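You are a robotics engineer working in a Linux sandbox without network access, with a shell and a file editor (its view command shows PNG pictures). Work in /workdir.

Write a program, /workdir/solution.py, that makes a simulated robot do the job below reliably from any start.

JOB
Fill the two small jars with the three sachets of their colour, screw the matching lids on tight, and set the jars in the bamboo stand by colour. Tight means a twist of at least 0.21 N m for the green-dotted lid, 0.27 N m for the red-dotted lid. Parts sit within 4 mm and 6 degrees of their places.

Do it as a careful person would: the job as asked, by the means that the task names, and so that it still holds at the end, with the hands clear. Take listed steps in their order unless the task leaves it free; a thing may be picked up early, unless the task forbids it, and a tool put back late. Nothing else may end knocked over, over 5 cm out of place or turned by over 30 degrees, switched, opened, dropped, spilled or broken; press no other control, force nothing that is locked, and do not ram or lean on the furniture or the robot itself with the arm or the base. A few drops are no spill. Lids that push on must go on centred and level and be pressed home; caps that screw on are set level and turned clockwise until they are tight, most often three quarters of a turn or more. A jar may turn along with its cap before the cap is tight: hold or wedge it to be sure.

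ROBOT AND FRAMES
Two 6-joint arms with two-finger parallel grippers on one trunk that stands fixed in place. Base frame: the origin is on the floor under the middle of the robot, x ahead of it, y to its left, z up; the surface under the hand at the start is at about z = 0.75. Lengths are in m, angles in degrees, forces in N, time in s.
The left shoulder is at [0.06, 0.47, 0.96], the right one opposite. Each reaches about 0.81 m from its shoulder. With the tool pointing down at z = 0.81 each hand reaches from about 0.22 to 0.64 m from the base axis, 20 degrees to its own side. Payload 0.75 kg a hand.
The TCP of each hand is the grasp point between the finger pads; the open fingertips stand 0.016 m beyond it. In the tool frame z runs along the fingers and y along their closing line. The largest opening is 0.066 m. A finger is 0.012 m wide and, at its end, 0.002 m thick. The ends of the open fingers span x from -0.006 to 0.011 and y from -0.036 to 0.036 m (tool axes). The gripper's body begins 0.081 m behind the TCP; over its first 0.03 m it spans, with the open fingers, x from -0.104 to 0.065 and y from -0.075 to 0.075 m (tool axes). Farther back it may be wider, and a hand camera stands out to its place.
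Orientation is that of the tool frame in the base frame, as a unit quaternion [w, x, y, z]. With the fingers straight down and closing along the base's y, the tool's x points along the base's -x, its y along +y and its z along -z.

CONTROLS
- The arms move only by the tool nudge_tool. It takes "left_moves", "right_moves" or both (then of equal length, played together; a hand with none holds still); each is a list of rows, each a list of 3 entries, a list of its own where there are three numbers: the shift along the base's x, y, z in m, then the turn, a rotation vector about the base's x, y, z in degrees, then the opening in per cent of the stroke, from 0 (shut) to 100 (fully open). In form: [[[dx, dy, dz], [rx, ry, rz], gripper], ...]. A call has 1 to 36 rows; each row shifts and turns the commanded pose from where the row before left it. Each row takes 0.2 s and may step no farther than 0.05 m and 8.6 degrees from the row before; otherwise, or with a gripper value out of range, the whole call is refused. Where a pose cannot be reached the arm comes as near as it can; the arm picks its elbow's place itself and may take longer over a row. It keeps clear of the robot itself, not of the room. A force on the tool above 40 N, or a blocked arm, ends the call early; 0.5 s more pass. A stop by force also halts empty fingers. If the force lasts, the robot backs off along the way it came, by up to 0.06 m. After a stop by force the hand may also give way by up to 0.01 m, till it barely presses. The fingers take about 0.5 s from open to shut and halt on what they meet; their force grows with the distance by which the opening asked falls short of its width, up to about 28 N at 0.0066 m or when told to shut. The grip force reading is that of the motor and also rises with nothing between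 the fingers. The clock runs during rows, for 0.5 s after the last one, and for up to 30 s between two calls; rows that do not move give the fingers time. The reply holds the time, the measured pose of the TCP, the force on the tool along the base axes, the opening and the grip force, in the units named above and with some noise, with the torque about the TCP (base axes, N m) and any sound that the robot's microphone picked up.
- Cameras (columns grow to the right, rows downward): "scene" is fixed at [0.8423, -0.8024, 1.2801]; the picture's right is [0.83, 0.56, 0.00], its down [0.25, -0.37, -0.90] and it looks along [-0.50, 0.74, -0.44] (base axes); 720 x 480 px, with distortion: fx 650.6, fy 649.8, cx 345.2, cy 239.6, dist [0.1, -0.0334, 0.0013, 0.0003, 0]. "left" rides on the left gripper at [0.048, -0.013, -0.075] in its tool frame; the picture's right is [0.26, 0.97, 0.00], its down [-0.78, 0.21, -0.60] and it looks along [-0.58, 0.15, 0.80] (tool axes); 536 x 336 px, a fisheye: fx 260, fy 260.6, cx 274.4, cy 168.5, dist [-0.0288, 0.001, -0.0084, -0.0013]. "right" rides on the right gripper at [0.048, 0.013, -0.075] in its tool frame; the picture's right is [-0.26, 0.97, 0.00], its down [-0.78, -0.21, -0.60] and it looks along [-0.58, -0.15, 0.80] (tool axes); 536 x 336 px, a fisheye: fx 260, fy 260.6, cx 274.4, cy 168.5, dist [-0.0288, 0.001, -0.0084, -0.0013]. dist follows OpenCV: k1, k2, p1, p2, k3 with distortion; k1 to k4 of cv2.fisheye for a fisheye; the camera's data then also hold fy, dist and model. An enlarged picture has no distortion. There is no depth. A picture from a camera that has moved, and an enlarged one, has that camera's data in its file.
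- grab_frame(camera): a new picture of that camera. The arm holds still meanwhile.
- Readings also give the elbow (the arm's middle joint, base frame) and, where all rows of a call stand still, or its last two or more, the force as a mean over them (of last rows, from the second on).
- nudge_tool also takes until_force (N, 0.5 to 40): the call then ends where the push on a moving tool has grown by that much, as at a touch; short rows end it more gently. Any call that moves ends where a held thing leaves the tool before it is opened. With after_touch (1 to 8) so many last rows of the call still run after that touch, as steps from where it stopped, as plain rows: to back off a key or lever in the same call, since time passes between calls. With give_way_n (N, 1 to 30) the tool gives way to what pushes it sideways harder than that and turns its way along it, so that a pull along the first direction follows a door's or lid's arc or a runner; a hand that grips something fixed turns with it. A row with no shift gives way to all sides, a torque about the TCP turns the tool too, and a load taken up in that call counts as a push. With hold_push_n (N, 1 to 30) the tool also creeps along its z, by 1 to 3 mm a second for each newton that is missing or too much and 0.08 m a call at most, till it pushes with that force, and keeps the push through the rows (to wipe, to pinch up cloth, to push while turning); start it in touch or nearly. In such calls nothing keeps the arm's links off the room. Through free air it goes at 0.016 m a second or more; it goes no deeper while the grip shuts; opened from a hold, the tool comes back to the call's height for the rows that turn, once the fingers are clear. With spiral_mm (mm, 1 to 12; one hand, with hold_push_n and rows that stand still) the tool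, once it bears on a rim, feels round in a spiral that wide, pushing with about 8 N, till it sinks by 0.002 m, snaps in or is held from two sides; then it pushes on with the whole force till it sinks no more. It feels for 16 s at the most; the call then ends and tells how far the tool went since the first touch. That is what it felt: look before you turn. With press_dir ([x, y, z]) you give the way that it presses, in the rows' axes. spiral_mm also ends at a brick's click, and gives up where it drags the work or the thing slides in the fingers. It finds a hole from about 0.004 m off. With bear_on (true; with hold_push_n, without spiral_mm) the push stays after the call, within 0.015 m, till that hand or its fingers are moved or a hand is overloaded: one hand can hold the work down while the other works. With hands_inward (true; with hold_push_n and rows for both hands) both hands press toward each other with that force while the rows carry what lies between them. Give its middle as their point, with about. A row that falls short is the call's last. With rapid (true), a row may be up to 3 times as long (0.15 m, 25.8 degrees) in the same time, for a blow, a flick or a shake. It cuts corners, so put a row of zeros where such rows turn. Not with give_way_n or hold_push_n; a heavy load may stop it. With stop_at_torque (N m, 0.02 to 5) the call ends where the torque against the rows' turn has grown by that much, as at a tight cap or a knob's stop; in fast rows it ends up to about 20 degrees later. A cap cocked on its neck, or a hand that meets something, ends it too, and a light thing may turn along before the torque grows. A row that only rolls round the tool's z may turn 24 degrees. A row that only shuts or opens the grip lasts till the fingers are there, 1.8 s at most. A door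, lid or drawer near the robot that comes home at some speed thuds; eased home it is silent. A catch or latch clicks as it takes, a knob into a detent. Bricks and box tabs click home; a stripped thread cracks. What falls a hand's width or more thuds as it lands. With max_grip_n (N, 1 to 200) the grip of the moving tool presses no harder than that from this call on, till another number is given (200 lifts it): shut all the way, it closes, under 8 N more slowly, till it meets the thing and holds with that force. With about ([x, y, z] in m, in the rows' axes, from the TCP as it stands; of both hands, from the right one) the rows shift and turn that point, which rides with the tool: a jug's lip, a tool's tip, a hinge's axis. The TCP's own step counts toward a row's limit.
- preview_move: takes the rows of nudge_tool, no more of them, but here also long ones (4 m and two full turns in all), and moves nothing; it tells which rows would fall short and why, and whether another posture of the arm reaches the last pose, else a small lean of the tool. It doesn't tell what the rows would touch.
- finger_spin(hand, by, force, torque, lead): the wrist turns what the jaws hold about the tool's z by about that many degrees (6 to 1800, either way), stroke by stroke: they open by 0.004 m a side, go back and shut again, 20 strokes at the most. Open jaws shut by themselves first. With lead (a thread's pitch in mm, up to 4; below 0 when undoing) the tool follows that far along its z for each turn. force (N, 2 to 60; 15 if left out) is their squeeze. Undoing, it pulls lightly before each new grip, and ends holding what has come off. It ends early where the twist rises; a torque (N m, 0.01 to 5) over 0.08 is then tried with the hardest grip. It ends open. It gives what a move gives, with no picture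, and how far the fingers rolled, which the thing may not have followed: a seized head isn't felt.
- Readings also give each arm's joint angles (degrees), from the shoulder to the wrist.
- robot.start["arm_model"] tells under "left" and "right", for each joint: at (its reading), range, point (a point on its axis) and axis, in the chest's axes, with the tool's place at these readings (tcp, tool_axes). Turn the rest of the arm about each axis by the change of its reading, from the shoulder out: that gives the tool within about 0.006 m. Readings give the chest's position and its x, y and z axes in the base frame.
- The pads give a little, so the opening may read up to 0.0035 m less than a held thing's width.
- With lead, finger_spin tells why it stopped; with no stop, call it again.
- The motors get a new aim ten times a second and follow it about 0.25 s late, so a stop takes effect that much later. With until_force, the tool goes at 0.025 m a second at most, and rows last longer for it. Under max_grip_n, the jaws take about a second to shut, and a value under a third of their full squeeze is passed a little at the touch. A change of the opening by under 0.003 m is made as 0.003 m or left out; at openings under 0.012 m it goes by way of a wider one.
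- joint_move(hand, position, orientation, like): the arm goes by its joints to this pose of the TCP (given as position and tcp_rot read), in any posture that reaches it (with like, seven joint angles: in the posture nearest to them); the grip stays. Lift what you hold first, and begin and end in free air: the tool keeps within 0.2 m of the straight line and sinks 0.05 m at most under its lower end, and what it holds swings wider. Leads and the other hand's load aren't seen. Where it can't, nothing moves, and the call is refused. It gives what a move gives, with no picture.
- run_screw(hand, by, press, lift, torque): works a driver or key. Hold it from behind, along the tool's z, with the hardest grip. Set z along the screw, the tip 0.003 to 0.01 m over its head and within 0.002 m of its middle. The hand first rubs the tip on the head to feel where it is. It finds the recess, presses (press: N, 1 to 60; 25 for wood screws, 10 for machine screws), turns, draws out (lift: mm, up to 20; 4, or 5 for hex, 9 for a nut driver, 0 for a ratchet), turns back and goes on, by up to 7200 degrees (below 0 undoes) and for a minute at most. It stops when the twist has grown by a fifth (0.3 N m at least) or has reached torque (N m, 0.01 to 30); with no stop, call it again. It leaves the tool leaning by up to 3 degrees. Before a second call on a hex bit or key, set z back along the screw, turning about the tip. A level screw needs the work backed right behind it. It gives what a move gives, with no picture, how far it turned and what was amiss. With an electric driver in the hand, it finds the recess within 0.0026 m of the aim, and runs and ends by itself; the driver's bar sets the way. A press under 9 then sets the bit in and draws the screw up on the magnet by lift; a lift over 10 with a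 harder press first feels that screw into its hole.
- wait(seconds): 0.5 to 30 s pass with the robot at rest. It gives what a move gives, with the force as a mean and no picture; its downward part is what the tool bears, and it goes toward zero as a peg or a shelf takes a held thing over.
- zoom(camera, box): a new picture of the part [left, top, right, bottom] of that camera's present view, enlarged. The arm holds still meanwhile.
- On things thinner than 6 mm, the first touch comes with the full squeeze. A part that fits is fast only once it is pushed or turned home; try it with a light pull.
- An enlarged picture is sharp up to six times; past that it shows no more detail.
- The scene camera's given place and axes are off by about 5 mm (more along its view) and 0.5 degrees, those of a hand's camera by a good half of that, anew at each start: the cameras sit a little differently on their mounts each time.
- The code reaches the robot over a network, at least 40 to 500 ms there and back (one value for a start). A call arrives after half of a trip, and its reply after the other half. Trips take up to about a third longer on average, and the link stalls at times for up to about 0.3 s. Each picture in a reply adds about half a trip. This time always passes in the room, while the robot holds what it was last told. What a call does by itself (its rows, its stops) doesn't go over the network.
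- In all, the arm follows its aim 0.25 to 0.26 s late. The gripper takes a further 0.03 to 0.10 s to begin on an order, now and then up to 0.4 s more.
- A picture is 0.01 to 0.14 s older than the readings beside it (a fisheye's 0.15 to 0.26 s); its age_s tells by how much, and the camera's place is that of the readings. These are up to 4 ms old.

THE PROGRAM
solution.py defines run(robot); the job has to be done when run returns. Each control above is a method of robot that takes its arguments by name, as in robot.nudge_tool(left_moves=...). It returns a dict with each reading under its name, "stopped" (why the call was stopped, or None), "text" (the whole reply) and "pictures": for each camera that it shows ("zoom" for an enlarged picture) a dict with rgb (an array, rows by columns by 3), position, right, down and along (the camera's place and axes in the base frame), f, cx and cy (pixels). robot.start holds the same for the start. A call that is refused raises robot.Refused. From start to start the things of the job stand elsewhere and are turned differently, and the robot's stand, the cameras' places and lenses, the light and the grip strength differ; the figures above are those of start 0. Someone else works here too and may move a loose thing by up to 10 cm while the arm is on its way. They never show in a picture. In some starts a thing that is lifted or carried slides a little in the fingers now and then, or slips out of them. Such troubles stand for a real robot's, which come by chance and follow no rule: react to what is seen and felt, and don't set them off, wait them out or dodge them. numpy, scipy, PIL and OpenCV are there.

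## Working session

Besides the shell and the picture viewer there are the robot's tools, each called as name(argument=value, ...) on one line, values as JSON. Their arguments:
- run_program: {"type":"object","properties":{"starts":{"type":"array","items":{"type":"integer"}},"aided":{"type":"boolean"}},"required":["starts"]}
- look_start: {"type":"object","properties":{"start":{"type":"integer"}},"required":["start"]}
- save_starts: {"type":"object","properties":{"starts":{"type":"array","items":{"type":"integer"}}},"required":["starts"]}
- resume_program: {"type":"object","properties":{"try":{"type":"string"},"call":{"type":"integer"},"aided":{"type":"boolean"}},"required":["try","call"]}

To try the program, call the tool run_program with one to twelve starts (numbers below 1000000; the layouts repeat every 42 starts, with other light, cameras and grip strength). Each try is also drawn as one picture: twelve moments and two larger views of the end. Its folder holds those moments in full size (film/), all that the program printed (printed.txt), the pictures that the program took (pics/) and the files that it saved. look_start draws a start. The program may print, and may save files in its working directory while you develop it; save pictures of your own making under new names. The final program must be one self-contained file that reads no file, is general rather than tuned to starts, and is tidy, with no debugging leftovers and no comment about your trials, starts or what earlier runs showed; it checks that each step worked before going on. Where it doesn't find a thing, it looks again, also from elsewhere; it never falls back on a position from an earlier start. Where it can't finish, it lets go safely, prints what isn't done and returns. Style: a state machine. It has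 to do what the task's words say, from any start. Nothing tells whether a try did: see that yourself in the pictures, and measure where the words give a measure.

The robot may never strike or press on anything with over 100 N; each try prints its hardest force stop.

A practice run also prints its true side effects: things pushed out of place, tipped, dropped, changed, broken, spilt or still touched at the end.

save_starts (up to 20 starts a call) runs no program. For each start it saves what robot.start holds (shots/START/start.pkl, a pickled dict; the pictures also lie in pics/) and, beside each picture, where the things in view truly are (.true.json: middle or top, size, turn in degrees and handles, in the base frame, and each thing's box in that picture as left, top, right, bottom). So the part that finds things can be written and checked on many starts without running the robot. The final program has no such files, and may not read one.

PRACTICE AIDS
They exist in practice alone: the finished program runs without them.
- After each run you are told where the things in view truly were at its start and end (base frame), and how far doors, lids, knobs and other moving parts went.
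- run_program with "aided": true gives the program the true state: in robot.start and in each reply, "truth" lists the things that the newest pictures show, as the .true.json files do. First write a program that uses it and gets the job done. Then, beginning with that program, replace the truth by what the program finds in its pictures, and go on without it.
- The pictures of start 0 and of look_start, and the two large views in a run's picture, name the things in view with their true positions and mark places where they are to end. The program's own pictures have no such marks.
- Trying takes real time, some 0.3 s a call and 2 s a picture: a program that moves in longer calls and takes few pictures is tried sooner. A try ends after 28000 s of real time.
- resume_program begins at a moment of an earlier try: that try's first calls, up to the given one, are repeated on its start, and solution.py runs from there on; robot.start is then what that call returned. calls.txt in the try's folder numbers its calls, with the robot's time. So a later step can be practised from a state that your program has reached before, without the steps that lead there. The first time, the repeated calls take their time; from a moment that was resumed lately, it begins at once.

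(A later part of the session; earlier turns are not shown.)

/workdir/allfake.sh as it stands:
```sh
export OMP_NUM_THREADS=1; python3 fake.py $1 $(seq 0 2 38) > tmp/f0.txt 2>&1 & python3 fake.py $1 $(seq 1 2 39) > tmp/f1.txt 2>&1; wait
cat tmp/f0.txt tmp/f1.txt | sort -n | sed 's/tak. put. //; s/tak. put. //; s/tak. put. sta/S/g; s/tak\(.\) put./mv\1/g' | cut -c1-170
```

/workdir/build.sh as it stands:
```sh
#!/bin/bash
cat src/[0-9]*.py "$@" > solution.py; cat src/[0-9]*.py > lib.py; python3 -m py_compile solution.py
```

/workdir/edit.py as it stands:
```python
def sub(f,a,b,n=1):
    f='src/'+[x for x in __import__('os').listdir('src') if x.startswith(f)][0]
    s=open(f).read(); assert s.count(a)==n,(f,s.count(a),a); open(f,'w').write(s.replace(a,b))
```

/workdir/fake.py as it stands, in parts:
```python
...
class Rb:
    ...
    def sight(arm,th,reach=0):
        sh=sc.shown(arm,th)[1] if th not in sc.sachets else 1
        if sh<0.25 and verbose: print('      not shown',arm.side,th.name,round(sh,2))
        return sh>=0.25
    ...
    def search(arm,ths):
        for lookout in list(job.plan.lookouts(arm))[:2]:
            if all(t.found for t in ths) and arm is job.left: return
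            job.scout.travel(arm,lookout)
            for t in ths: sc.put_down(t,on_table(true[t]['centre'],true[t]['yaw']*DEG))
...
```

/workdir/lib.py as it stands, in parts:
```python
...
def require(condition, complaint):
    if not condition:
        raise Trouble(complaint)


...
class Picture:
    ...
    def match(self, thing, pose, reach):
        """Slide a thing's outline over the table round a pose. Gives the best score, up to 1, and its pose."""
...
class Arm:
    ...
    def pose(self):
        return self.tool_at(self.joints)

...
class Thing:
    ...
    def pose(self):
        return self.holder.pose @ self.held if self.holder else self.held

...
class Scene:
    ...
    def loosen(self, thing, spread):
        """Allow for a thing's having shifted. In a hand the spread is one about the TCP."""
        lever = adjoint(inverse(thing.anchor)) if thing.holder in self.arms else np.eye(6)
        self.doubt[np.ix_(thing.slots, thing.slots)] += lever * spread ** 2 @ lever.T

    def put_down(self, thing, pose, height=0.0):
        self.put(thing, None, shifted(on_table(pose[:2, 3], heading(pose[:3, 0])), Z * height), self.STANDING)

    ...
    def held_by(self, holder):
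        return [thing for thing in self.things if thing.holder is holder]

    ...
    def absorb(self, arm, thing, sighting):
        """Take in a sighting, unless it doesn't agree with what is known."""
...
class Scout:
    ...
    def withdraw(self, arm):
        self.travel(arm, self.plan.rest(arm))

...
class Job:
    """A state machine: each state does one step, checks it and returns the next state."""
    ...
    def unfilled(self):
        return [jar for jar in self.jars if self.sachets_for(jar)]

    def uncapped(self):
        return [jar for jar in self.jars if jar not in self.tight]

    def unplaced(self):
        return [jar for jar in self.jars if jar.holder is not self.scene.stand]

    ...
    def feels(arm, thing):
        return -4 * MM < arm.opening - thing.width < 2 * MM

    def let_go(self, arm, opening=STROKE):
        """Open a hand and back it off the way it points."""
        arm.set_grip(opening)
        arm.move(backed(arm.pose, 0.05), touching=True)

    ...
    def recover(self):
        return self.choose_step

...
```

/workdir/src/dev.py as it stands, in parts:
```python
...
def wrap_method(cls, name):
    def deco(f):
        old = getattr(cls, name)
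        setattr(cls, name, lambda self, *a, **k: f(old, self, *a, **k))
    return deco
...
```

```bash
cd /workdir && chmod +x allfake.sh; time bash allfake.sh -
```

```text
0 done steR mvR mvG steG SR SG cpu 16 slowest 3.1 sim 657 {}
1 done steR mvR mvG steG SR SG cpu 37 slowest 11.9 sim 652 {}
2 done steR mvR mvG steG SG SR cpu 23 slowest 8.0 sim 650 {}
3 done steR mvG steG SR SG cpu 21 slowest 4.6 sim 636 {}
4 done steR mvR mvG steG SR SG cpu 21 slowest 7.3 sim 647 {}
5 done steR mvR mvG steG SG SR cpu 11 slowest 2.0 sim 651 {}
6 done steR mvG steG SR SG cpu 25 slowest 5.7 sim 637 {'box': (4, 'take_jar', 'left')}
7 done steR mvR mvG steG SR SG cpu 16 slowest 4.3 sim 647 {}
8 done steR mvG steG SG SR cpu 11 slowest 2.1 sim 627 {}
9 done steR mvR mvG steG SR SG cpu 31 slowest 10.9 sim 657 {}
10 done steR mvG steG SR SG cpu 10 slowest 2.0 sim 625 {'bowl': (4, 'stand_jar', 'right')}
11 done steG mvR steR SG SR cpu 19 slowest 5.0 sim 627 {}
12 done steR mvR mvG steG SG SR cpu 11 slowest 1.9 sim 639 {}
13 done steR mvG steG SR SG cpu 17 slowest 5.2 sim 637 {}
14 done steR mvG steG SG SR cpu 21 slowest 7.5 sim 623 {}
15 done steR mvG steG SR SG cpu 15 slowest 3.7 sim 642 {}
16 done steG mvR steR SG SR cpu 14 slowest 2.8 sim 623 {}
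17 done steR mvR mvG steG SG SR cpu 23 slowest 6.4 sim 653 {}
18 done steR mvG steG SG SR cpu 18 slowest 5.0 sim 612 {}
19 done steG mvG mvR steR SG SR cpu 20 slowest 5.6 sim 646 {}
20 done steR mvG steG SR SG cpu 14 slowest 5.2 sim 627 {}
21 done steR mvG steG SR SG cpu 20 slowest 5.5 sim 629 {}
22 done steR mvG steG SG SR cpu 15 slowest 4.1 sim 629 {}
23 done steR mvR mvG steG SG SR cpu 13 slowest 3.6 sim 655 {}
24 done steR mvG steG SG SR cpu 24 slowest 6.6 sim 625 {}
25 done steR mvG steG SR SG cpu 22 slowest 7.3 sim 620 {}
26 done steR mvR mvG steG SG SR cpu 12 slowest 3.1 sim 672 {'bowl': (11, 'take_jar', 'right')}
27 done steR mvR mvG steG SG SR cpu 15 slowest 3.3 sim 650 {'box': (8, 'pick_sachet', 'left')}
28 done steR mvG steG SG SR cpu 29 slowest 9.1 sim 625 {'box': (-8, 'steady_jar', 'left')}
29 done steR mvR mvG steG SR SG cpu 21 slowest 5.7 sim 650 {}
30 done steR mvR mvG steG SG SR cpu 26 slowest 7.6 sim 646 {}
31 done steR mvG steG SR SG cpu 12 slowest 2.9 sim 614 {}
32 done steR mvR mvG steG SG SR cpu 21 slowest 5.8 sim 652 {}
33 done steR mvR mvG steG SR SG cpu 21 slowest 8.4 sim 653 {}
34 done steR mvR mvG steG SR SG cpu 24 slowest 6.3 sim 651 {}
35 done steR mvR mvG steG SG SR cpu 17 slowest 3.8 sim 655 {}
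36 done steR mvR mvG steG SG SR cpu 10 slowest 2.4 sim 638 {}
37 done steR mvR mvG steG SR SG cpu 24 slowest 5.4 sim 648 {}
38 done steR mvG steG SR SG cpu 18 slowest 5.0 sim 630 {}
39 done steR mvG steG SR SG cpu 15 slowest 3.7 sim 615 {}
real	6m30.330s
user	12m32.127s
sys	0m0.247s
```

```bash
cd /workdir && python3 - <<'E'
from edit import sub
sub('30','''        self.holder = self.anchor = self.errors = self.slots = None
''','''        self.holder = self.anchor = self.errors = self.slots = None
        self.is_missed = True
''')
sub('40','''        if self.absorb(arm, thing, sighting):
            return picture
        doubt = self.doubt.copy()
        self.loosen(thing, self.GRIPPED * 4 if thing.holder in self.arms else self.STANDING)
        if self.absorb(arm, thing, sighting):
            return picture
        self.doubt = doubt
        return None
''','''        if not self.absorb(arm, thing, sighting):
            doubt = self.doubt.copy()
            self.loosen(thing, self.GRIPPED * 4 if thing.holder in self.arms else self.STANDING)
            if not self.absorb(arm, thing, sighting):
                self.doubt = doubt
                return None
        thing.is_missed = False
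        return picture
''')
sub('40','''        others = [other for other in self.loose if other.found and other is not thing and not other.holder]
''','''        last_known = thing.found and thing.pose.copy()
        others = [other for other in self.loose if not other.is_missed and not other.holder]
''')
sub('40','''        thing.anchor = None
        return False
''','''        thing.anchor = None
        if last_known is not False:
            self.put_down(thing, last_known)
        return False
''')
sub('55','''            if all(thing.found for thing in things):
                break
''','''            if not any(thing.is_missed for thing in things):
                break
''')
sub('55','''            for thing in things:
                if not thing.found:
                    picture.pose''','''            for thing in things:
                if thing.is_missed and thing.found:
                    self.scene.sight(arm, thing, 0.012)
            for thing in things:
                if thing.is_missed:
                    picture.pose''')
sub('60','''    def recover(self):
        return self.choose_step
''','''    def recover(self):
        """See what the hands still hold, take the empty ones away and find the things on the table anew."""
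        scene = self.scene
        for arm in scene.arms:
            for thing in scene.held_by(arm):
                if not self.feels(arm, thing):
                    scene.put_down(thing, thing.pose)
            if not scene.held_by(arm) and arm.grip == 0:
                self.let_go(arm)
        empty = [arm for arm in (self.right, self.left) if not scene.held_by(arm)]
        for arm in empty:
            self.scout.withdraw(arm)
        if not self.plan.table:
            return self.survey
        for thing in scene.loose:
            thing.is_missed = not thing.holder
        for arm in empty:
            self.scout.search(arm, scene.loose)
            self.scout.withdraw(arm)
        for thing in scene.loose if len(empty) == 2 else []:
            require(not thing.is_missed, f"the {thing.name} isn't found")
        require(all(sachet.holder for sachet in scene.sachets), "a sachet is lost")
        return self.choose_step
''')
sub('60','MOST_STEPS, MOST_TROUBLES = 150, 3','MOST_STEPS, MOST_TROUBLES = 150, 5')
sub('dev','''def body(robot):''','''def dump_truth(job):
    r = job.robot.grab_frame(camera='scene'); T = r.get('truth'); T = T.get('things', T) if isinstance(T, dict) else T
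    for t in T or []:
        if 'centre' in t and any(k in t['name'] for k in ('jar', 'lid', 'sachet')): print('      TRUE', t['name'][:18], np.round(np.array(t['centre']) * 1000 - [0, 0, 750]), t.get('yaw'), t.get('tilt'))
@wrap_method(Job, 'recover')
def _(old, self):
    dump_truth(self); return old(self)
Job.recover.__name__ = 'recover'
def body(robot):''')
sub('dev','''print('troubles', job.troubles, 'left', len(job.unfilled()), len(job.uncapped()), len(job.unplaced()), file=sys.stderr)''','''print('troubles', job.troubles, 'left', len(job.unfilled()), len(job.uncapped()), len(job.unplaced()), file=sys.stderr)''')
E
./build.sh src/dev.py; OMP_NUM_THREADS=1 python3 fake.py - 5
```

```text
5 done takG putG takR putR steR takR putR takG putG steG takG putG staG takR putR staR cpu 11 slowest 2.1 sim 651 {}
```

run_program(starts=[0,1,3,4,5,6,7,8,9,10], aided=true)

```text
start 0: the program ran to its end; ended at 289 s after 184 calls; force stops 0; side effects: tj jar green is still touched; tj green is still touched; picture: runs/019_start0/film.png
truly, at the start (base frame, m): bamboo jar stand middle [0.583, -0.164, 0.762], turned -24.0 degrees; small jar middle [0.546, -0.4, 0.817], turned -121.0 degrees; slim tea sachet middle [0.367, 0.037, 0.816], turned -97.0 degrees; slim tea sachet middle [0.354, -0.074, 0.816], turned -97.0 degrees; slim tea sachet middle [0.404, -0.024, 0.816], turned -97.0 degrees; small jar middle [0.507, -0.303, 0.817], turned 137.0 degrees; slim tea sachet middle [0.361, -0.018, 0.816], turned -97.0 degrees; slim tea sachet middle [0.411, 0.032, 0.816], turned -97.0 degrees; slim tea sachet middle [0.397, -0.079, 0.816], turned -97.0 degrees; green-dotted lid middle [0.418, -0.262, 0.758], turned -85.0 degrees; red-dotted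 lid middle [0.371, -0.359, 0.758], turned -94.0 degrees; sachet rack middle [0.382, -0.021, 0.775], turned -97.0 degrees; cereal bowl middle [0.68, -0.33, 0.784], turned -90.0 degrees; kitchen scale tare button middle [0.607, 0.041, 0.769], slid to -0.0 (shut 0.0, open 0.002)
truly, at the end (base frame, m): bamboo jar stand middle [0.583, -0.164, 0.762], turned -24.0 degrees; small jar middle [0.287, -0.158, 0.846], turned -64.0 degrees; slim tea sachet middle [0.292, -0.148, 0.839], turned -33.0 degrees; slim tea sachet middle [0.354, -0.074, 0.816], turned -97.0 degrees; slim tea sachet middle [0.207, 0.322, 0.979], turned -45.0 degrees; small jar middle [0.507, -0.303, 0.817], turned 137.0 degrees; slim tea sachet middle [0.361, -0.018, 0.816], turned -97.0 degrees; slim tea sachet middle [0.411, 0.032, 0.816], turned -97.0 degrees; slim tea sachet middle [0.397, -0.079, 0.816], turned -97.0 degrees; green-dotted lid middle [0.418, -0.262, 0.758], turned -85.0 degrees; red-dotted lid middle [0.371, -0.359, 0.758], turned -94.0 degrees; sachet rack middle [0.382, -0.021, 0.775], turned -97.0 degrees; kitchen scale tare button middle [0.607, 0.041, 0.769], slid to -0.0 (shut 0.0, open 0.002); cereal bowl middle [0.68, -0.33, 0.784], turned -90.0 degrees; top desk pedestal drawer middle [0.553, -0.17, 0.503], slid to 0.0 (shut 0.0, open 0.455)
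truly, parts that move: kitchen scale tare button slides from 0 (shut) to 2 (open) mm: -0 at the start, -0 to -0 on the way, -0 at the end; top desk pedestal drawer slides from 0 (shut) to 455 (open) mm: 0 at the start, 0 to 0 on the way, 0 at the end
troubles 5 left 2 2 2
~~~~~~~~~~~^^^^^^^^^^^
  File "solution.py", line 1051, in route
    require(best, f"the {arm.side} arm has no free way")
    ~~~~~~~^^^^^^^^^^^^^^^^^^^^^^^^^^^^^^^^^^^^^^^^^^^^^
  File "solution.py", line 29, in require
    raise Trouble(complaint)
<run_path>.Trouble: the right arm has no free way

start 1: the program ran to its end; ended at 1301 s after 625 calls; force stops 0; side effects: none; picture: runs/019_start1/film.png
truly, at the start (base frame, m): bamboo jar stand middle [0.45, 0.017, 0.762], turned 92.0 degrees; small jar middle [0.426, -0.291, 0.817], turned -87.0 degrees; slim tea sachet middle [0.302, 0.187, 0.816], turned -94.0 degrees; slim tea sachet middle [0.294, 0.075, 0.816], turned -94.0 degrees; slim tea sachet middle [0.342, 0.128, 0.816], turned -94.0 degrees; small jar middle [0.615, -0.067, 0.817], turned -19.0 degrees; slim tea sachet middle [0.298, 0.131, 0.816], turned -94.0 degrees; slim tea sachet middle [0.346, 0.184, 0.816], turned -94.0 degrees; slim tea sachet middle [0.338, 0.072, 0.816], turned -94.0 degrees; green-dotted lid middle [0.316, -0.186, 0.758], turned -87.0 degrees; red-dotted lid middle [0.453, -0.131, 0.758], turned -95.0 degrees; sachet rack middle [0.32, 0.129, 0.775], turned -94.0 degrees; kitchen scale tare button middle [0.557, 0.14, 0.769], slid to -0.0 (shut 0.0, open 0.002); kitchen scale middle [0.64, 0.2, 0.759], turned -87.0 degrees; cereal bowl middle [0.63, -0.23, 0.784], turned -90.0 degrees; big white box middle [0.641, 0.515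, 0.827], turned -92.0 degrees
truly, at the end (base frame, m): bamboo jar stand middle [0.45, 0.017, 0.762], turned 92.0 degrees; small jar middle [0.451, -0.031, 0.822], turned -122.0 degrees; slim tea sachet middle [0.464, -0.03, 0.82], turned -86.0 degrees; slim tea sachet middle [0.449, -0.034, 0.82], turned -87.0 degrees; slim tea sachet middle [0.456, -0.034, 0.82], turned -87.0 degrees; small jar middle [0.45, 0.064, 0.822], turned 15.0 degrees; slim tea sachet middle [0.453, 0.068, 0.82], turned -64.0 degrees; slim tea sachet middle [0.462, 0.07, 0.82], turned -64.0 degrees; slim tea sachet middle [0.448, 0.062, 0.82], turned -64.0 degrees; green-dotted lid middle [0.451, -0.031, 0.884], turned 107.0 degrees; red-dotted lid middle [0.45, 0.064, 0.884], turned 18.0 degrees; sachet rack middle [0.32, 0.129, 0.775], turned -94.0 degrees; kitchen scale tare button middle [0.557, 0.14, 0.769], slid to -0.0 (shut 0.0, open 0.002)
truly, parts that move: kitchen scale tare button slides from 0 (shut) to 2 (open) mm: -0 at the start, -0 to -0 on the way, -0 at the end; dial turns from 0 (shut) to 355 (open) degrees: 0 at the start, 0 to 0 on the way, 0 at the end; printer print button slides from 0 (shut) to 2 (open) mm: -0 at the start, -0 to -0 on the way, -0 at the end
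troubles 1 left 0 0 0

start 3: the program ran to its end; ended at 1062 s after 552 calls; force stops 0; side effects: none; picture: runs/019_start3/film.png
truly, at the start (base frame, m): bamboo jar stand middle [0.516, -0.186, 0.762], turned 25.0 degrees; small jar middle [0.476, -0.421, 0.817], turned 59.0 degrees; slim tea sachet middle [0.346, 0.13, 0.816], turned -101.0 degrees; slim tea sachet middle [0.326, 0.02, 0.816], turned -101.0 degrees; slim tea sachet middle [0.379, 0.067, 0.816], turned -101.0 degrees; small jar middle [0.433, -0.318, 0.817], turned -67.0 degrees; slim tea sachet middle [0.336, 0.075, 0.816], turned -101.0 degrees; slim tea sachet middle [0.39, 0.122, 0.816], turned -101.0 degrees; slim tea sachet middle [0.369, 0.012, 0.816], turned -101.0 degrees; green-dotted lid middle [0.326, -0.311, 0.758], turned -81.0 degrees; red-dotted lid middle [0.327, -0.447, 0.758], turned -78.0 degrees; sachet rack middle [0.358, 0.071, 0.775], turned -101.0 degrees; kitchen scale tare button middle [0.557, -0.01, 0.769], slid to -0.0 (shut 0.0, open 0.002); kitchen scale middle [0.64, 0.05, 0.759], turned -87.0 degrees; cereal bowl middle [0.63, -0.38, 0.784], turned -90.0 degrees
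truly, at the end (base frame, m): bamboo jar stand middle [0.516, -0.186, 0.762], turned 25.0 degrees; small jar middle [0.475, -0.207, 0.822], turned 78.0 degrees; slim tea sachet middle [0.484, -0.203, 0.82], turned -70.0 degrees; slim tea sachet middle [0.464, -0.212, 0.82], turned -71.0 degrees; slim tea sachet middle [0.478, -0.21, 0.82], turned -70.0 degrees; small jar middle [0.56, -0.165, 0.822], turned -58.0 degrees; slim tea sachet middle [0.563, -0.166, 0.82], turned -42.0 degrees; slim tea sachet middle [0.568, -0.156, 0.82], turned -43.0 degrees; slim tea sachet middle [0.558, -0.172, 0.82], turned -41.0 degrees; green-dotted lid middle [0.475, -0.207, 0.884], turned 89.0 degrees; red-dotted lid middle [0.56, -0.165, 0.884], turned 121.0 degrees; sachet rack middle [0.358, 0.071, 0.775], turned -101.0 degrees
truly, parts that move: kitchen scale tare button slides from 0 (shut) to 2 (open) mm: -0 at the start, -0 to -0 on the way, -0 at the end; top desk pedestal drawer slides from 0 (shut) to 455 (open) mm: 0 at the start, 0 to 0 on the way, 0 at the end; printer print button slides from 0 (shut) to 2 (open) mm: -0 at the start, -0 to -0 on the way, -0 at the end
troubles 0 left 0 0 0

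start 4: the program ran to its end; ended at 930 s after 527 calls; force stops 0; side effects: tj jar red is still touched; picture: runs/019_start4/film.png
truly, at the start (base frame, m): bamboo jar stand middle [0.397, -0.088, 0.762], turned 28.0 degrees; small jar middle [0.427, -0.328, 0.817], turned -71.0 degrees; slim tea sachet middle [0.374, 0.177, 0.816], turned -97.0 degrees; slim tea sachet middle [0.36, 0.066, 0.816], turned -97.0 degrees; slim tea sachet middle [0.411, 0.116, 0.816], turned -97.0 degrees; small jar middle [0.473, -0.22, 0.817], turned 3.0 degrees; slim tea sachet middle [0.367, 0.122, 0.816], turned -97.0 degrees; slim tea sachet middle [0.418, 0.172, 0.816], turned -97.0 degrees; slim tea sachet middle [0.403, 0.061, 0.816], turned -97.0 degrees; green-dotted lid middle [0.339, -0.216, 0.758], turned -85.0 degrees; red-dotted lid middle [0.345, -0.315, 0.758], turned -90.0 degrees; sachet rack middle [0.389, 0.119, 0.775], turned -97.0 degrees; kitchen scale tare button middle [0.557, 0.09, 0.769], slid to -0.0 (shut 0.0, open 0.002); cereal bowl middle [0.63, -0.28, 0.784], turned -90.0 degrees; kitchen scale middle [0.64, 0.15, 0.759], turned -87.0 degrees
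truly, at the end (base frame, m): bamboo jar stand middle [0.397, -0.088, 0.762], turned 28.0 degrees; small jar middle [0.288, -0.041, 0.817], turned -45.0 degrees; slim tea sachet middle [0.292, -0.033, 0.815], turned -34.0 degrees; slim tea sachet middle [0.284, -0.046, 0.815], turned -34.0 degrees; slim tea sachet middle [0.288, -0.04, 0.815], turned -34.0 degrees; small jar middle [0.499, -0.264, 0.817], turned -12.0 degrees; slim tea sachet middle [0.5, -0.267, 0.815], turned -94.0 degrees; slim tea sachet middle [0.508, -0.264, 0.815], turned -94.0 degrees; slim tea sachet middle [0.492, -0.264, 0.815], turned -94.0 degrees; green-dotted lid middle [0.288, -0.041, 0.879], turned 78.0 degrees; red-dotted lid middle [0.499, -0.264, 0.88], turned 22.0 degrees; cereal bowl middle [0.63, -0.28, 0.784], turned -90.0 degrees; sachet rack middle [0.389, 0.119, 0.775], turned -97.0 degrees; kitchen scale tare button middle [0.557, 0.09, 0.769], slid to -0.0 (shut 0.0, open 0.002); top desk pedestal drawer middle [0.503, -0.12, 0.503], slid to 0.0 (shut 0.0, open 0.455)
truly, parts that move: kitchen scale tare button slides from 0 (shut) to 2 (open) mm: -0 at the start, -0 to -0 on the way, -0 at the end; top desk pedestal drawer slides from 0 (shut) to 455 (open) mm: 0 at the start, 0 to 0 on the way, 0 at the end
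troubles 5 left 0 0 2
~~~~~~~~~~~^^^^^^^^^^^
  File "solution.py", line 1051, in route
    require(best, f"the {arm.side} arm has no free way")
    ~~~~~~~^^^^^^^^^^^^^^^^^^^^^^^^^^^^^^^^^^^^^^^^^^^^^
  File "solution.py", line 29, in require
    raise Trouble(complaint)
<run_path>.Trouble: the right arm has no free way

start 5: the program ran to its end; ended at 312 s after 212 calls; force stops 0; side effects: tj jar green is still touched; tj green is still touched; picture: runs/019_start5/film.png
truly, at the start (base frame, m): bamboo jar stand middle [0.5, 0.017, 0.762], turned 175.0 degrees; small jar middle [0.531, -0.272, 0.817], turned -44.0 degrees; slim tea sachet middle [0.497, 0.237, 0.816], turned -90.0 degrees; slim tea sachet middle [0.497, 0.125, 0.816], turned -90.0 degrees; slim tea sachet middle [0.541, 0.182, 0.816], turned -90.0 degrees; small jar middle [0.59, -0.158, 0.817], turned -19.0 degrees; slim tea sachet middle [0.497, 0.181, 0.816], turned -90.0 degrees; slim tea sachet middle [0.541, 0.238, 0.816], turned -90.0 degrees; slim tea sachet middle [0.541, 0.126, 0.816], turned -90.0 degrees; green-dotted lid middle [0.499, -0.103, 0.758], turned -108.0 degrees; red-dotted lid middle [0.445, -0.265, 0.758], turned -90.0 degrees; sachet rack middle [0.519, 0.181, 0.775], turned -90.0 degrees; kitchen scale tare button middle [0.657, 0.14, 0.769], slid to -0.0 (shut 0.0, open 0.002); kitchen scale middle [0.74, 0.2, 0.759], turned -87.0 degrees
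truly, at the end (base frame, m): bamboo jar stand middle [0.5, 0.017, 0.762], turned 175.0 degrees; small jar middle [0.405, -0.079, 0.846], turned -33.0 degrees; slim tea sachet middle [0.409, -0.069, 0.839], turned -26.0 degrees; slim tea sachet middle [0.209, 0.323, 0.987], turned -44.0 degrees; slim tea sachet middle [0.407, -0.075, 0.842], turned -26.0 degrees; small jar middle [0.59, -0.158, 0.817], turned -19.0 degrees; slim tea sachet middle [0.497, 0.181, 0.816], turned -90.0 degrees; slim tea sachet middle [0.541, 0.238, 0.816], turned -90.0 degrees; slim tea sachet middle [0.541, 0.126, 0.816], turned -90.0 degrees; green-dotted lid middle [0.499, -0.103, 0.758], turned -108.0 degrees; red-dotted lid middle [0.445, -0.265, 0.758], turned -90.0 degrees; sachet rack middle [0.519, 0.181, 0.775], turned -90.0 degrees; kitchen scale tare button middle [0.657, 0.14, 0.769], slid to -0.0 (shut 0.0, open 0.002); cereal bowl middle [0.73, -0.23, 0.784], turned -90.0 degrees; top desk pedestal drawer middle [0.603, -0.07, 0.503], slid to 0.0 (shut 0.0, open 0.455); kitchen scale middle [0.74, 0.2, 0.759], turned -87.0 degrees
truly, parts that move: kitchen scale tare button slides from 0 (shut) to 2 (open) mm: -0 at the start, -0 to -0 on the way, -0 at the end; top desk pedestal drawer slides from 0 (shut) to 455 (open) mm: 0 at the start, 0 to 0 on the way, 0 at the end
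troubles 5 left 2 2 2
~~~~~~~~~~~^^^^^^^^^^^
  File "solution.py", line 1051, in route
    require(best, f"the {arm.side} arm has no free way")
    ~~~~~~~^^^^^^^^^^^^^^^^^^^^^^^^^^^^^^^^^^^^^^^^^^^^^
  File "solution.py", line 29, in require
    raise Trouble(complaint)
<run_path>.Trouble: the right arm has no free way

start 6: the program ran to its end; ended at 989 s after 569 calls; force stops 0; side effects: none; picture: runs/019_start6/film.png
truly, at the start (base frame, m): bamboo jar stand middle [0.486, -0.221, 0.762], turned 42.0 degrees; small jar middle [0.399, -0.495, 0.817], turned -141.0 degrees; slim tea sachet middle [0.334, 0.084, 0.816], turned -106.0 degrees; slim tea sachet middle [0.304, -0.024, 0.816], turned -106.0 degrees; slim tea sachet middle [0.361, 0.018, 0.816], turned -106.0 degrees; small jar middle [0.41, -0.363, 0.817], turned 99.0 degrees; slim tea sachet middle [0.319, 0.03, 0.816], turned -106.0 degrees; slim tea sachet middle [0.377, 0.072, 0.816], turned -106.0 degrees; slim tea sachet middle [0.346, -0.036, 0.816], turned -106.0 degrees; green-dotted lid middle [0.289, -0.329, 0.758], turned -101.0 degrees; red-dotted lid middle [0.293, -0.489, 0.758], turned -72.0 degrees; sachet rack middle [0.34, 0.024, 0.775], turned -106.0 degrees; kitchen scale tare button middle [0.507, -0.059, 0.769], slid to -0.0 (shut 0.0, open 0.002); cereal bowl middle [0.58, -0.43, 0.784], turned -90.0 degrees; kitchen scale middle [0.59, 0.0, 0.759], turned -87.0 degrees; big white box middle [0.591, 0.315, 0.827], turned -92.0 degrees
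truly, at the end (base frame, m): bamboo jar stand middle [0.486, -0.221, 0.762], turned 42.0 degrees; small jar middle [0.45, -0.252, 0.822], turned -144.0 degrees; slim tea sachet middle [0.459, -0.248, 0.82], turned -66.0 degrees; slim tea sachet middle [0.444, -0.254, 0.82], turned -67.0 degrees; slim tea sachet middle [0.454, -0.254, 0.82], turned -66.0 degrees; small jar middle [0.523, -0.189, 0.822], turned 99.0 degrees; slim tea sachet middle [0.525, -0.185, 0.82], turned -68.0 degrees; slim tea sachet middle [0.534, -0.185, 0.82], turned -69.0 degrees; slim tea sachet middle [0.52, -0.194, 0.82], turned -69.0 degrees; green-dotted lid middle [0.45, -0.252, 0.884], turned 28.0 degrees; red-dotted lid middle [0.523, -0.189, 0.884], turned 106.0 degrees; sachet rack middle [0.341, 0.024, 0.775], turned -106.0 degrees; big white box middle [0.591, 0.315, 0.827], turned -92.0 degrees; cereal bowl middle [0.58, -0.43, 0.784], turned -90.0 degrees; kitchen scale tare button middle [0.507, -0.059, 0.769], slid to -0.0 (shut 0.0, open 0.002)
truly, parts that move: kitchen scale tare button slides from 0 (shut) to 2 (open) mm: -0 at the start, -0 to -0 on the way, -0 at the end; controller grip button slides from 0 (shut) to 3 (open) mm: -0 at the start, -0 to -0 on the way, -0 at the end; printer power button slides from 0 (shut) to 2 (open) mm: -0 at the start, -0 to -0 on the way, -0 at the end
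troubles 2 left 0 0 0

start 7: the program ran to its end; ended at 251 s after 175 calls; force stops 0; side effects: tj jar green is still touched; tj green is still touched; picture: runs/019_start7/film.png
truly, at the start (base frame, m): bamboo jar stand middle [0.563, -0.069, 0.762], turned -19.0 degrees; small jar middle [0.556, -0.323, 0.817], turned 14.0 degrees; slim tea sachet middle [0.373, 0.115, 0.816], turned -101.0 degrees; slim tea sachet middle [0.353, 0.004, 0.816], turned -101.0 degrees; slim tea sachet middle [0.406, 0.051, 0.816], turned -101.0 degrees; small jar middle [0.556, -0.192, 0.817], turned -86.0 degrees; slim tea sachet middle [0.363, 0.059, 0.816], turned -101.0 degrees; slim tea sachet middle [0.417, 0.106, 0.816], turned -101.0 degrees; slim tea sachet middle [0.396, -0.004, 0.816], turned -101.0 degrees; green-dotted lid middle [0.395, -0.211, 0.758], turned -91.0 degrees; red-dotted lid middle [0.388, -0.297, 0.758], turned -94.0 degrees; sachet rack middle [0.385, 0.055, 0.775], turned -101.0 degrees; kitchen scale tare button middle [0.607, 0.09, 0.769], slid to -0.0 (shut 0.0, open 0.002); kitchen scale middle [0.69, 0.15, 0.759], turned -87.0 degrees
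truly, at the end (base frame, m): bamboo jar stand middle [0.563, -0.069, 0.762], turned -19.0 degrees; small jar middle [0.367, -0.115, 0.846], turned 63.0 degrees; slim tea sachet middle [0.206, 0.326, 0.978], turned -45.0 degrees; slim tea sachet middle [0.353, 0.004, 0.816], turned -101.0 degrees; slim tea sachet middle [0.406, 0.051, 0.816], turned -101.0 degrees; small jar middle [0.556, -0.192, 0.817], turned -86.0 degrees; slim tea sachet middle [0.363, 0.06, 0.816], turned -101.0 degrees; slim tea sachet middle [0.417, 0.106, 0.816], turned -101.0 degrees; slim tea sachet middle [0.396, -0.004, 0.816], turned -101.0 degrees; green-dotted lid middle [0.395, -0.211, 0.758], turned -91.0 degrees; red-dotted lid middle [0.388, -0.297, 0.758], turned -94.0 degrees; sachet rack middle [0.385, 0.055, 0.775], turned -101.0 degrees; cereal bowl middle [0.68, -0.28, 0.784], turned -90.0 degrees; top desk pedestal drawer middle [0.553, -0.12, 0.503], slid to 0.0 (shut 0.0, open 0.455); kitchen scale middle [0.69, 0.15, 0.759], turned -87.0 degrees
truly, parts that move: kitchen scale tare button slides from 0 (shut) to 2 (open) mm: -0 at the start, -0 to -0 on the way, -0 at the end; top desk pedestal drawer slides from 0 (shut) to 455 (open) mm: 0 at the start, 0 to 0 on the way, 0 at the end
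troubles 5 left 2 2 2
~~~~~~~~~~~^^^^^^^^^^^
  File "solution.py", line 1051, in route
    require(best, f"the {arm.side} arm has no free way")
    ~~~~~~~^^^^^^^^^^^^^^^^^^^^^^^^^^^^^^^^^^^^^^^^^^^^^
  File "solution.py", line 29, in require
    raise Trouble(complaint)
<run_path>.Trouble: the right arm has no free way

start 8: the program ran to its end; ended at 895 s after 485 calls; force stops 0; side effects: none; picture: runs/019_start8/film.png
truly, at the start (base frame, m): bamboo jar stand middle [0.392, -0.071, 0.762], turned -111.0 degrees; small jar middle [0.486, -0.333, 0.817], turned -180.0 degrees; slim tea sachet middle [0.433, 0.207, 0.816], turned -91.0 degrees; slim tea sachet middle [0.432, 0.095, 0.816], turned -91.0 degrees; slim tea sachet middle [0.477, 0.15, 0.816], turned -91.0 degrees; small jar middle [0.45, -0.235, 0.817], turned -67.0 degrees; slim tea sachet middle [0.433, 0.151, 0.816], turned -91.0 degrees; slim tea sachet middle [0.477, 0.206, 0.816], turned -91.0 degrees; slim tea sachet middle [0.476, 0.094, 0.816], turned -91.0 degrees; green-dotted lid middle [0.361, -0.218, 0.758], turned -88.0 degrees; red-dotted lid middle [0.324, -0.349, 0.758], turned -76.0 degrees; sachet rack middle [0.455, 0.151, 0.775], turned -91.0 degrees; cereal bowl middle [0.63, -0.28, 0.784], turned -90.0 degrees; kitchen scale middle [0.64, 0.15, 0.759], turned -87.0 degrees
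truly, at the end (base frame, m): bamboo jar stand middle [0.392, -0.071, 0.762], turned -111.0 degrees; small jar middle [0.41, -0.027, 0.822], turned -158.0 degrees; slim tea sachet middle [0.421, -0.019, 0.82], turned -57.0 degrees; slim tea sachet middle [0.406, -0.025, 0.82], turned -56.0 degrees; slim tea sachet middle [0.413, -0.021, 0.82], turned -56.0 degrees; small jar middle [0.376, -0.114, 0.822], turned -67.0 degrees; slim tea sachet middle [0.38, -0.111, 0.82], turned -56.0 degrees; slim tea sachet middle [0.387, -0.107, 0.82], turned -56.0 degrees; slim tea sachet middle [0.375, -0.118, 0.82], turned -61.0 degrees; green-dotted lid middle [0.41, -0.027, 0.884], turned 22.0 degrees; red-dotted lid middle [0.376, -0.114, 0.884], turned 106.0 degrees; sachet rack middle [0.455, 0.151, 0.775], turned -91.0 degrees
truly, parts that move: kitchen scale tare button slides from 0 (shut) to 2 (open) mm: -0 at the start, -0 to -0 on the way, -0 at the end; printer power button slides from 0 (shut) to 2 (open) mm: -0 at the start, -0 to -0 on the way, -0 at the end; dial turns from 0 (shut) to 355 (open) degrees: 0 at the start, 0 to 0 on the way, 0 at the end; printer print button slides from 0 (shut) to 2 (open) mm: -0 at the start, -0 to -0 on the way, -0 at the end
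troubles 0 left 0 0 0

start 9: the program ran to its end; ended at 139 s after 106 calls; force stops 0; side effects: tj jar green is still touched; tj green is still touched; picture: runs/019_start9/film.png
truly, at the start (base frame, m): bamboo jar stand middle [0.516, -0.06, 0.762], turned 7.0 degrees; small jar middle [0.379, -0.222, 0.817], turned -121.0 degrees; slim tea sachet middle [0.362, 0.237, 0.816], turned -102.0 degrees; slim tea sachet middle [0.34, 0.127, 0.816], turned -102.0 degrees; slim tea sachet middle [0.394, 0.173, 0.816], turned -102.0 degrees; small jar middle [0.493, -0.18, 0.817], turned 165.0 degrees; slim tea sachet middle [0.351, 0.182, 0.816], turned -102.0 degrees; slim tea sachet middle [0.406, 0.228, 0.816], turned -102.0 degrees; slim tea sachet middle [0.383, 0.118, 0.816], turned -102.0 degrees; green-dotted lid middle [0.346, -0.073, 0.758], turned -121.0 degrees; red-dotted lid middle [0.389, -0.32, 0.758], turned -71.0 degrees; sachet rack middle [0.373, 0.177, 0.775], turned -102.0 degrees; cereal bowl middle [0.63, -0.28, 0.784], turned -90.0 degrees; kitchen scale tare button middle [0.557, 0.09, 0.769], slid to -0.0 (shut 0.0, open 0.002); kitchen scale middle [0.64, 0.15, 0.759], turned -87.0 degrees
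truly, at the end (base frame, m): bamboo jar stand middle [0.516, -0.06, 0.762], turned 7.0 degrees; small jar middle [0.33, -0.157, 0.844], turned -108.0 degrees; slim tea sachet middle [0.203, 0.323, 0.969], turned -45.0 degrees; slim tea sachet middle [0.34, 0.127, 0.816], turned -102.0 degrees; slim tea sachet middle [0.394, 0.173, 0.816], turned -102.0 degrees; small jar middle [0.493, -0.18, 0.817], turned 165.0 degrees; slim tea sachet middle [0.351, 0.182, 0.816], turned -102.0 degrees; slim tea sachet middle [0.406, 0.228, 0.816], turned -102.0 degrees; slim tea sachet middle [0.383, 0.118, 0.816], turned -102.0 degrees; green-dotted lid middle [0.346, -0.073, 0.758], turned -121.0 degrees; red-dotted lid middle [0.389, -0.32, 0.758], turned -71.0 degrees; sachet rack middle [0.373, 0.177, 0.775], turned -102.0 degrees; cereal bowl middle [0.63, -0.28, 0.784], turned -90.0 degrees; kitchen scale tare button middle [0.557, 0.09, 0.769], slid to -0.0 (shut 0.0, open 0.002); top desk pedestal drawer middle [0.503, -0.12, 0.503], slid to 0.0 (shut 0.0, open 0.455); kitchen scale middle [0.64, 0.15, 0.759], turned -87.0 degrees
truly, parts that move: kitchen scale tare button slides from 0 (shut) to 2 (open) mm: -0 at the start, -0 to -0 on the way, -0 at the end; top desk pedestal drawer slides from 0 (shut) to 455 (open) mm: 0 at the start, 0 to 0 on the way, 0 at the end
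troubles 5 left 2 2 2
~~~~~~~~~~~^^^^^^^^^^^
  File "solution.py", line 1051, in route
    require(best, f"the {arm.side} arm has no free way")
    ~~~~~~~^^^^^^^^^^^^^^^^^^^^^^^^^^^^^^^^^^^^^^^^^^^^^
  File "solution.py", line 29, in require
    raise Trouble(complaint)
<run_path>.Trouble: the right arm has no free way

start 10: the program ran to its end; ended at 903 s after 511 calls; force stops 0; side effects: none; picture: runs/019_start10/film.png
truly, at the start (base frame, m): bamboo jar stand middle [0.603, -0.085, 0.762], turned 56.0 degrees; small jar middle [0.489, -0.351, 0.817], turned -165.0 degrees; slim tea sachet middle [0.442, 0.23, 0.816], turned -96.0 degrees; slim tea sachet middle [0.429, 0.118, 0.816], turned -96.0 degrees; slim tea sachet middle [0.479, 0.169, 0.816], turned -96.0 degrees; small jar middle [0.447, -0.248, 0.817], turned 177.0 degrees; slim tea sachet middle [0.435, 0.174, 0.816], turned -96.0 degrees; slim tea sachet middle [0.486, 0.225, 0.816], turned -96.0 degrees; slim tea sachet middle [0.473, 0.113, 0.816], turned -96.0 degrees; green-dotted lid middle [0.37, -0.22, 0.758], turned -86.0 degrees; red-dotted lid middle [0.378, -0.324, 0.758], turned -76.0 degrees; sachet rack middle [0.457, 0.172, 0.775], turned -96.0 degrees; kitchen scale tare button middle [0.607, 0.09, 0.769], slid to -0.0 (shut 0.0, open 0.002)
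truly, at the end (base frame, m): bamboo jar stand middle [0.603, -0.085, 0.762], turned 56.0 degrees; small jar middle [0.578, -0.125, 0.822], turned -128.0 degrees; slim tea sachet middle [0.582, -0.116, 0.82], turned -26.0 degrees; slim tea sachet middle [0.575, -0.129, 0.82], turned -26.0 degrees; slim tea sachet middle [0.581, -0.124, 0.82], turned -26.0 degrees; small jar middle [0.63, -0.046, 0.822], turned -171.0 degrees; slim tea sachet middle [0.631, -0.041, 0.82], turned -58.0 degrees; slim tea sachet middle [0.639, -0.039, 0.82], turned -58.0 degrees; slim tea sachet middle [0.624, -0.049, 0.82], turned -63.0 degrees; green-dotted lid middle [0.578, -0.125, 0.884], turned 65.0 degrees; red-dotted lid middle [0.63, -0.046, 0.884], turned 112.0 degrees; sachet rack middle [0.457, 0.172, 0.775], turned -96.0 degrees
truly, parts that move: kitchen scale tare button slides from 0 (shut) to 2 (open) mm: -0 at the start, -0 to -0 on the way, -0 at the end; top desk pedestal drawer slides from 0 (shut) to 455 (open) mm: 0 at the start, 0 to 0 on the way, 0 at the end; dial turns from 0 (shut) to 355 (open) degrees: 0 at the start, 0 to 0 on the way, 0 at the end; printer print button slides from 0 (shut) to 2 (open) mm: -0 at the start, -0 to -0 on the way, -0 at the end
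troubles 0 left 0 0 0
```

```bash
cd /workdir; cat > tr.sh <<'E'
#!/bin/bash
# troubles of a run batch
for d in runs/$1_*; do echo "== $d $(tail -1 $d/out.txt | cut -c1-60)"; grep -B${2:-1} -E "^[a-z_]+: " $d/out.txt | grep -v '^--' | sed 's/  */ /g' | cut -c1-150 | head -${3:-6}; done
E
chmod +x tr.sh; ./tr.sh 019
```

```text
== runs/019_start0 <run_path>.Trouble: the right arm has no free way
 #131 touch l [ 0.6 0.6 -2. ] [0.1 0.1 0.2] F [2.8, -5.4, -0.4]
insert_sachet: the sachet has met something in the jar's mouth
 #145 touch l [-0.6 0.6 0.9] [-0.2 0.2 -0.1] F [0.4, 0.3, -1.9]
insert_sachet: the sachet has met something in the jar's mouth
 #154 touch l [ 0.4 -0.9 -0.6] [-0.2 0.1 0.1] F [2.4, -4.0, -0.1]
insert_sachet: the sachet has met something in the jar's mouth
== runs/019_start1 cpu 52.414609805 t 1300.6
 #342 touch r [-1.3 -0.8 0. ] [-0.1 0.2 -0.4] F [-4.4, -5.2, -4.9]
set_lid: the red-dotted lid hasn't gone over the neck
== runs/019_start10 cpu 22.822502811 t 903.3
== runs/019_start3 cpu 32.569925792 t 1061.9
== runs/019_start4 <run_path>.Trouble: the right arm has no free way
 #256 touch l [ 0.1 -1.1 0.1] [-0.1 0. 0.1] F [-3.8, 2.6, -3.4]
insert_sachet: the sachet has met something in the jar's mouth
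 #496 sight r red jar NO cov 0.00 odd -1.0 saw [-0.4 1.7 -0.7] now [ 495.1 -267.9 25.8] y25 t0.1 ERR [-2.9 -3.9 25.8] tilt 0/0.1
take_jar: the red jar hasn't come along
 #507 sight r red jar NO cov 0.00 odd -1.0 saw [-0.5 1.6 -0.8] now [ 495.7 -267.7 26.1] y25 t0.2 ERR [-3.5 -3.8 26.1] tilt 0/0.2
put_jar: the red jar isn't in the hand
== runs/019_start5 <run_path>.Trouble: the right arm has no free way
 #159 touch l [-2.4 -0.1 -0.3] [ 0.2 0.6 -0. ] F [-3.5, 4.4, -3.6]
insert_sachet: the sachet has met something in the jar's mouth
 #171 touch l [ 0.9 -0.9 -3.5] [-0.1 0.1 0.1] F [11.5, -12.1, 4.3]
insert_sachet: the sachet has met something in the jar's mouth
 #186 touch l [1.7 0.4 1.1] [ 0. -0.2 0. ] F [-7.5, 8.0, -4.3]
insert_sachet: the sachet has met something in the jar's mouth
== runs/019_start6 cpu 67.566945688 t 989.3
 #100 settle l 8 calls [ 1.1 -1.2 2.8] [-0.4 -0.3 0.1] q [-60. 26. 69. -13. 46. -22.]
insert_sachet: the left hand doesn't get to its aim
 #113 settle l 8 calls [-0.2 -0. -3. ] [-0.1 0.5 0.2] q [-52. 38. 50. -17. 56. -15.]
insert_sachet: the left hand doesn't get to its aim
== runs/019_start7 <run_path>.Trouble: the right arm has no free way
 #118 touch l [ 0.2 1. -0.4] [-0.2 0.1 0.1] F [-1.0, 1.4, -0.2]
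insert_sachet: the sachet has met something in the jar's mouth
 #129 touch l [0.4 0.7 2.4] [-0.2 -0.1 0.2] F [-0.4, 0.1, -0.6]
insert_sachet: the sachet has met something in the jar's mouth
 #142 settle l 8 calls [-1. 1.1 -2.3] [ 0.3 0.2 -0.2] q [-52. 36. 54. -16. 57. -12.]
insert_sachet: the left hand doesn't get to its aim
== runs/019_start8 cpu 20.309903619 t 894.9
== runs/019_start9 <run_path>.Trouble: the right arm has no free way
 #101 touch l [ 0.2 -0.1 -5.6] [0.2 0.4 0.2] F [11.4, -16.8, 6.1]
insert_sachet: the sachet has met something in the jar's mouth
#102 present_jar green jar t 131 open 5.2 57.1
present_jar: the right arm has no free way
#103 present_jar green jar t 131 open 5.2 57.1
present_jar: the right arm has no free way
```

```bash
cd /workdir && cat > lg.sh <<'E'
#!/bin/bash
# log lines of run $1 between calls $2 and $3
awk -v a=$2 -v b=$3 '{ if (match($0,/#[0-9]+/)) n=substr($0,RSTART+1,RLENGTH-1)+0; if (n>=a && n<=b) print }' runs/$1/out.txt | sed 's/  */ /g; s/\[ /[/g' | cut -c1-${4:-150}
E
chmod +x lg.sh; ./lg.sh 019_start0 118 145 | grep -v TRUE; echo; ./lg.sh 019_start9 85 103| grep -v TRUE; echo; ./lg.sh 019_start7 100 130| grep -v TRUE
```

```text
 #119 settle l 2 calls [-0.5 0.1 -0.3] [0.1 0.2 0. ] q [-49. 44. 64. -25. 55. 66.]
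 #121 touch l [0. -0.1 -1.5] [-0. -0.1 -0.2] F [0.1, -0.9, -2.4]
#121 insert_sachet green jar t 191 open 6.1 57.2
 #123 sight r green jar OK cov 0.77 odd 0.5 saw [-0.2 -1.1 0.1] now [270.7 -181. 35.3] y72 t24.1 ERR [0.9 -1.7 0.5] tilt 24/24.1
 #124 sight l green jar OK cov 0.70 odd 1.1 saw [1. 0.2 0.7] now [270.9 -180.8 35.5] y72 t24.1 ERR [1.1 -1.5 0.7] tilt 24/24.1
 #128 settle l 3 calls [0.1 -0.4 -0.5] [-0.1 0.1 0.3] q [-63. 34. 57. -7. 53. -22.]
 #129 PEEK jar ERR [1.1 -1.5 0.7] tilt 24/24.1 sachet ERR [2.4 -3.2 -0.5] tilt 66/24.1
 #130 touch l [3.3 0.6 2.4] [-0.3 -0.2 0.3] F [7.8, -14.3, 6.4]
 #131 touch l [0.6 0.6 -2. ] [0.1 0.1 0.2] F [2.8, -5.4, -0.4]
insert_sachet: the sachet has met something in the jar's mouth
#132 recover green jar t 208 open 6.1 57.2
#132 choose_step green jar t 208 open 6.1 57.2
#132 present_jar green jar t 208 open 6.1 57.2
#132 pick_sachet green jar t 208 open 6.1 57.2
#132 insert_sachet green jar t 208 open 6.1 57.2
 #134 sight r green jar OK cov 0.77 odd 0.2 saw [-0.2 -0.5 0.1] now [270.6 -180.9 34.8] y72 t24.1 ERR [1.7 -1.5 -0. ] tilt 24/24.1
 #135 sight l green jar OK cov 0.76 odd 1.0 saw [0.7 -0.1 0.6] now [270.7 -180.8 34.9] y72 t24.2 ERR [1.7 -1.3 0.1] tilt 24/24.2
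 #142 settle l 6 calls [0.1 0.1 0. ] [-0. -0. 0.1] q [-63. 33. 58. -7. 52. -22.]
 #143 PEEK jar ERR [1. -1.3 0.4] tilt 24/24.1 sachet ERR [4.6 -3.6 0.5] tilt 66/24.1
 #144 touch l [1.6 1.1 5. ] [-0.4 -0.2 0.1] F [-4.6, 9.3, -4.7]
 #145 touch l [-0.6 0.6 0.9] [-0.2 0.2 -0.1] F [0.4, 0.3, -1.9]
insert_sachet: the sachet has met something in the jar's mouth

 #85 settle l 4 calls [0.5 -0.5 0.5] [0.1 -0.1 0.2] q [-22. 13. 118. -42. 50. 101.]
 #87 touch l [0. -1.3 -0.4] [-0.3 -0.2 -0.2] F [5.5, -1.1, 1.3]
#87 insert_sachet green jar t 107 open 6.4 57.1
 #89 sight r green jar OK cov 0.84 odd 0.6 saw [-0.1 1. 0.9] now [309.8 -180.1 35.3] y72 t23.6 ERR [-4. -2.4 0.6] tilt 24/23.6
 #98 settle l 8 calls [-0.9 -0.3 0.6] [-0.2 0.3 0.2] q [-57. 40. 45. -13. 60. -27.]
 #99 PEEK jar ERR [-4. -2.1 0.6] tilt 24/23.7 sachet ERR [0.7 -1. 7.7] tilt 67/24.0
 #100 touch l [8.7 3.2 2.3] [-0.5 -0.4 1.3] F [8.6, -7.7, 4.3]
 #101 touch l [0.2 -0.1 -5.6] [0.2 0.4 0.2] F [11.4, -16.8, 6.1]
insert_sachet: the sachet has met something in the jar's mouth
#102 recover green jar t 131 open 5.2 57.1
#102 choose_step green jar t 131 open 5.2 57.1
#102 present_jar green jar t 131 open 5.2 57.1
present_jar: the right arm has no free way
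#103 recover green jar t 131 open 5.2 57.1
#103 choose_step green jar t 131 open 5.2 57.1
#103 present_jar green jar t 131 open 5.2 57.1
present_jar: the right arm has no free way

 #102 settle l 3 calls [0.6 -0.6 0.5] [-0. -0.1 0. ] q [-39. 24. 100. -35. 48. 87.]
 #104 touch l [0.7 -2. 1.3] [-0.2 -0.1 -0.2] F [4.8, -3.7, -0.4]
#104 insert_sachet green jar t 143 open 5.9 56.3
 #106 sight r green jar OK cov 0.84 odd 0.5 saw [0.2 -0. 0.5] now [350.3 -140.9 33. ] y71 t24.2 ERR [-0.2 -3.6 1.1] tilt 25/24.2
 #107 sight l green jar OK cov 0.66 odd 1.9 saw [0.8 1. 0.5] now [350.4 -140.6 33.3] y71 t24.4 ERR [0.1 -3.3 1.3] tilt 25/24.4
 #115 settle l 7 calls [-0.4 -0.1 0.3] [0. 0.1 0.1] q [-52. 37. 51. -15. 58. -13.]
 #116 PEEK jar ERR [0.2 -3.3 0.7] tilt 25/24.4 sachet ERR [1.6 -3.9 -0.3] tilt 64/24.4
 #117 touch l [3.3 2.2 1.7] [-0.3 -0. 0.5] F [1.5, -0.7, 0.8]
 #118 touch l [0.2 1. -0.4] [-0.2 0.1 0.1] F [-1.0, 1.4, -0.2]
insert_sachet: the sachet has met something in the jar's mouth
#119 recover green jar t 166 open 5.9 56.3
#119 choose_step green jar t 166 open 5.9 56.3
#119 present_jar green jar t 166 open 5.9 56.3
#119 pick_sachet green jar t 166 open 5.9 56.3
#119 insert_sachet green jar t 166 open 5.9 56.3
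 #121 sight r green jar OK cov 0.78 odd 0.4 saw [0.3 0.1 0.2] now [350.1 -141.1 33.1] y72 t24.3 ERR [-0.5 -3.7 1.2] tilt 25/24.3
 #122 sight l green jar OK cov 0.62 odd 6.3 saw [-1. -0.5 3.3] now [349.3 -142.2 33.2] y72 t25.5 ERR [-0.7 -3.8 0.6] tilt 25/25.5
 #126 settle l 3 calls [-0.2 0.1 -0.4] [0.1 0. -0.2] q [-52. 36. 54. -17. 57. -12.]
 #127 PEEK jar ERR [-0.4 -3.8 0.9] tilt 25/25.4 sachet ERR [1.7 -5.5 -0.8] tilt 63/25.5
 #128 touch l [1.4 1.6 3.6] [-0.3 -0.2 0.1] F [1.1, 1.2, -1.3]
 #129 touch l [0.4 0.7 2.4] [-0.2 -0.1 0.2] F [-0.4, 0.1, -0.6]
insert_sachet: the sachet has met something in the jar's mouth
#130 recover green jar t 182 open 5.9 56.3
#130 choose_step green jar t 182 open 5.9 56.3
#130 present_jar green jar t 182 open 5.9 56.3
#130 pick_sachet green jar t 182 open 5.9 56.3
#130 insert_sachet green jar t 182 open 5.9 56.3
```

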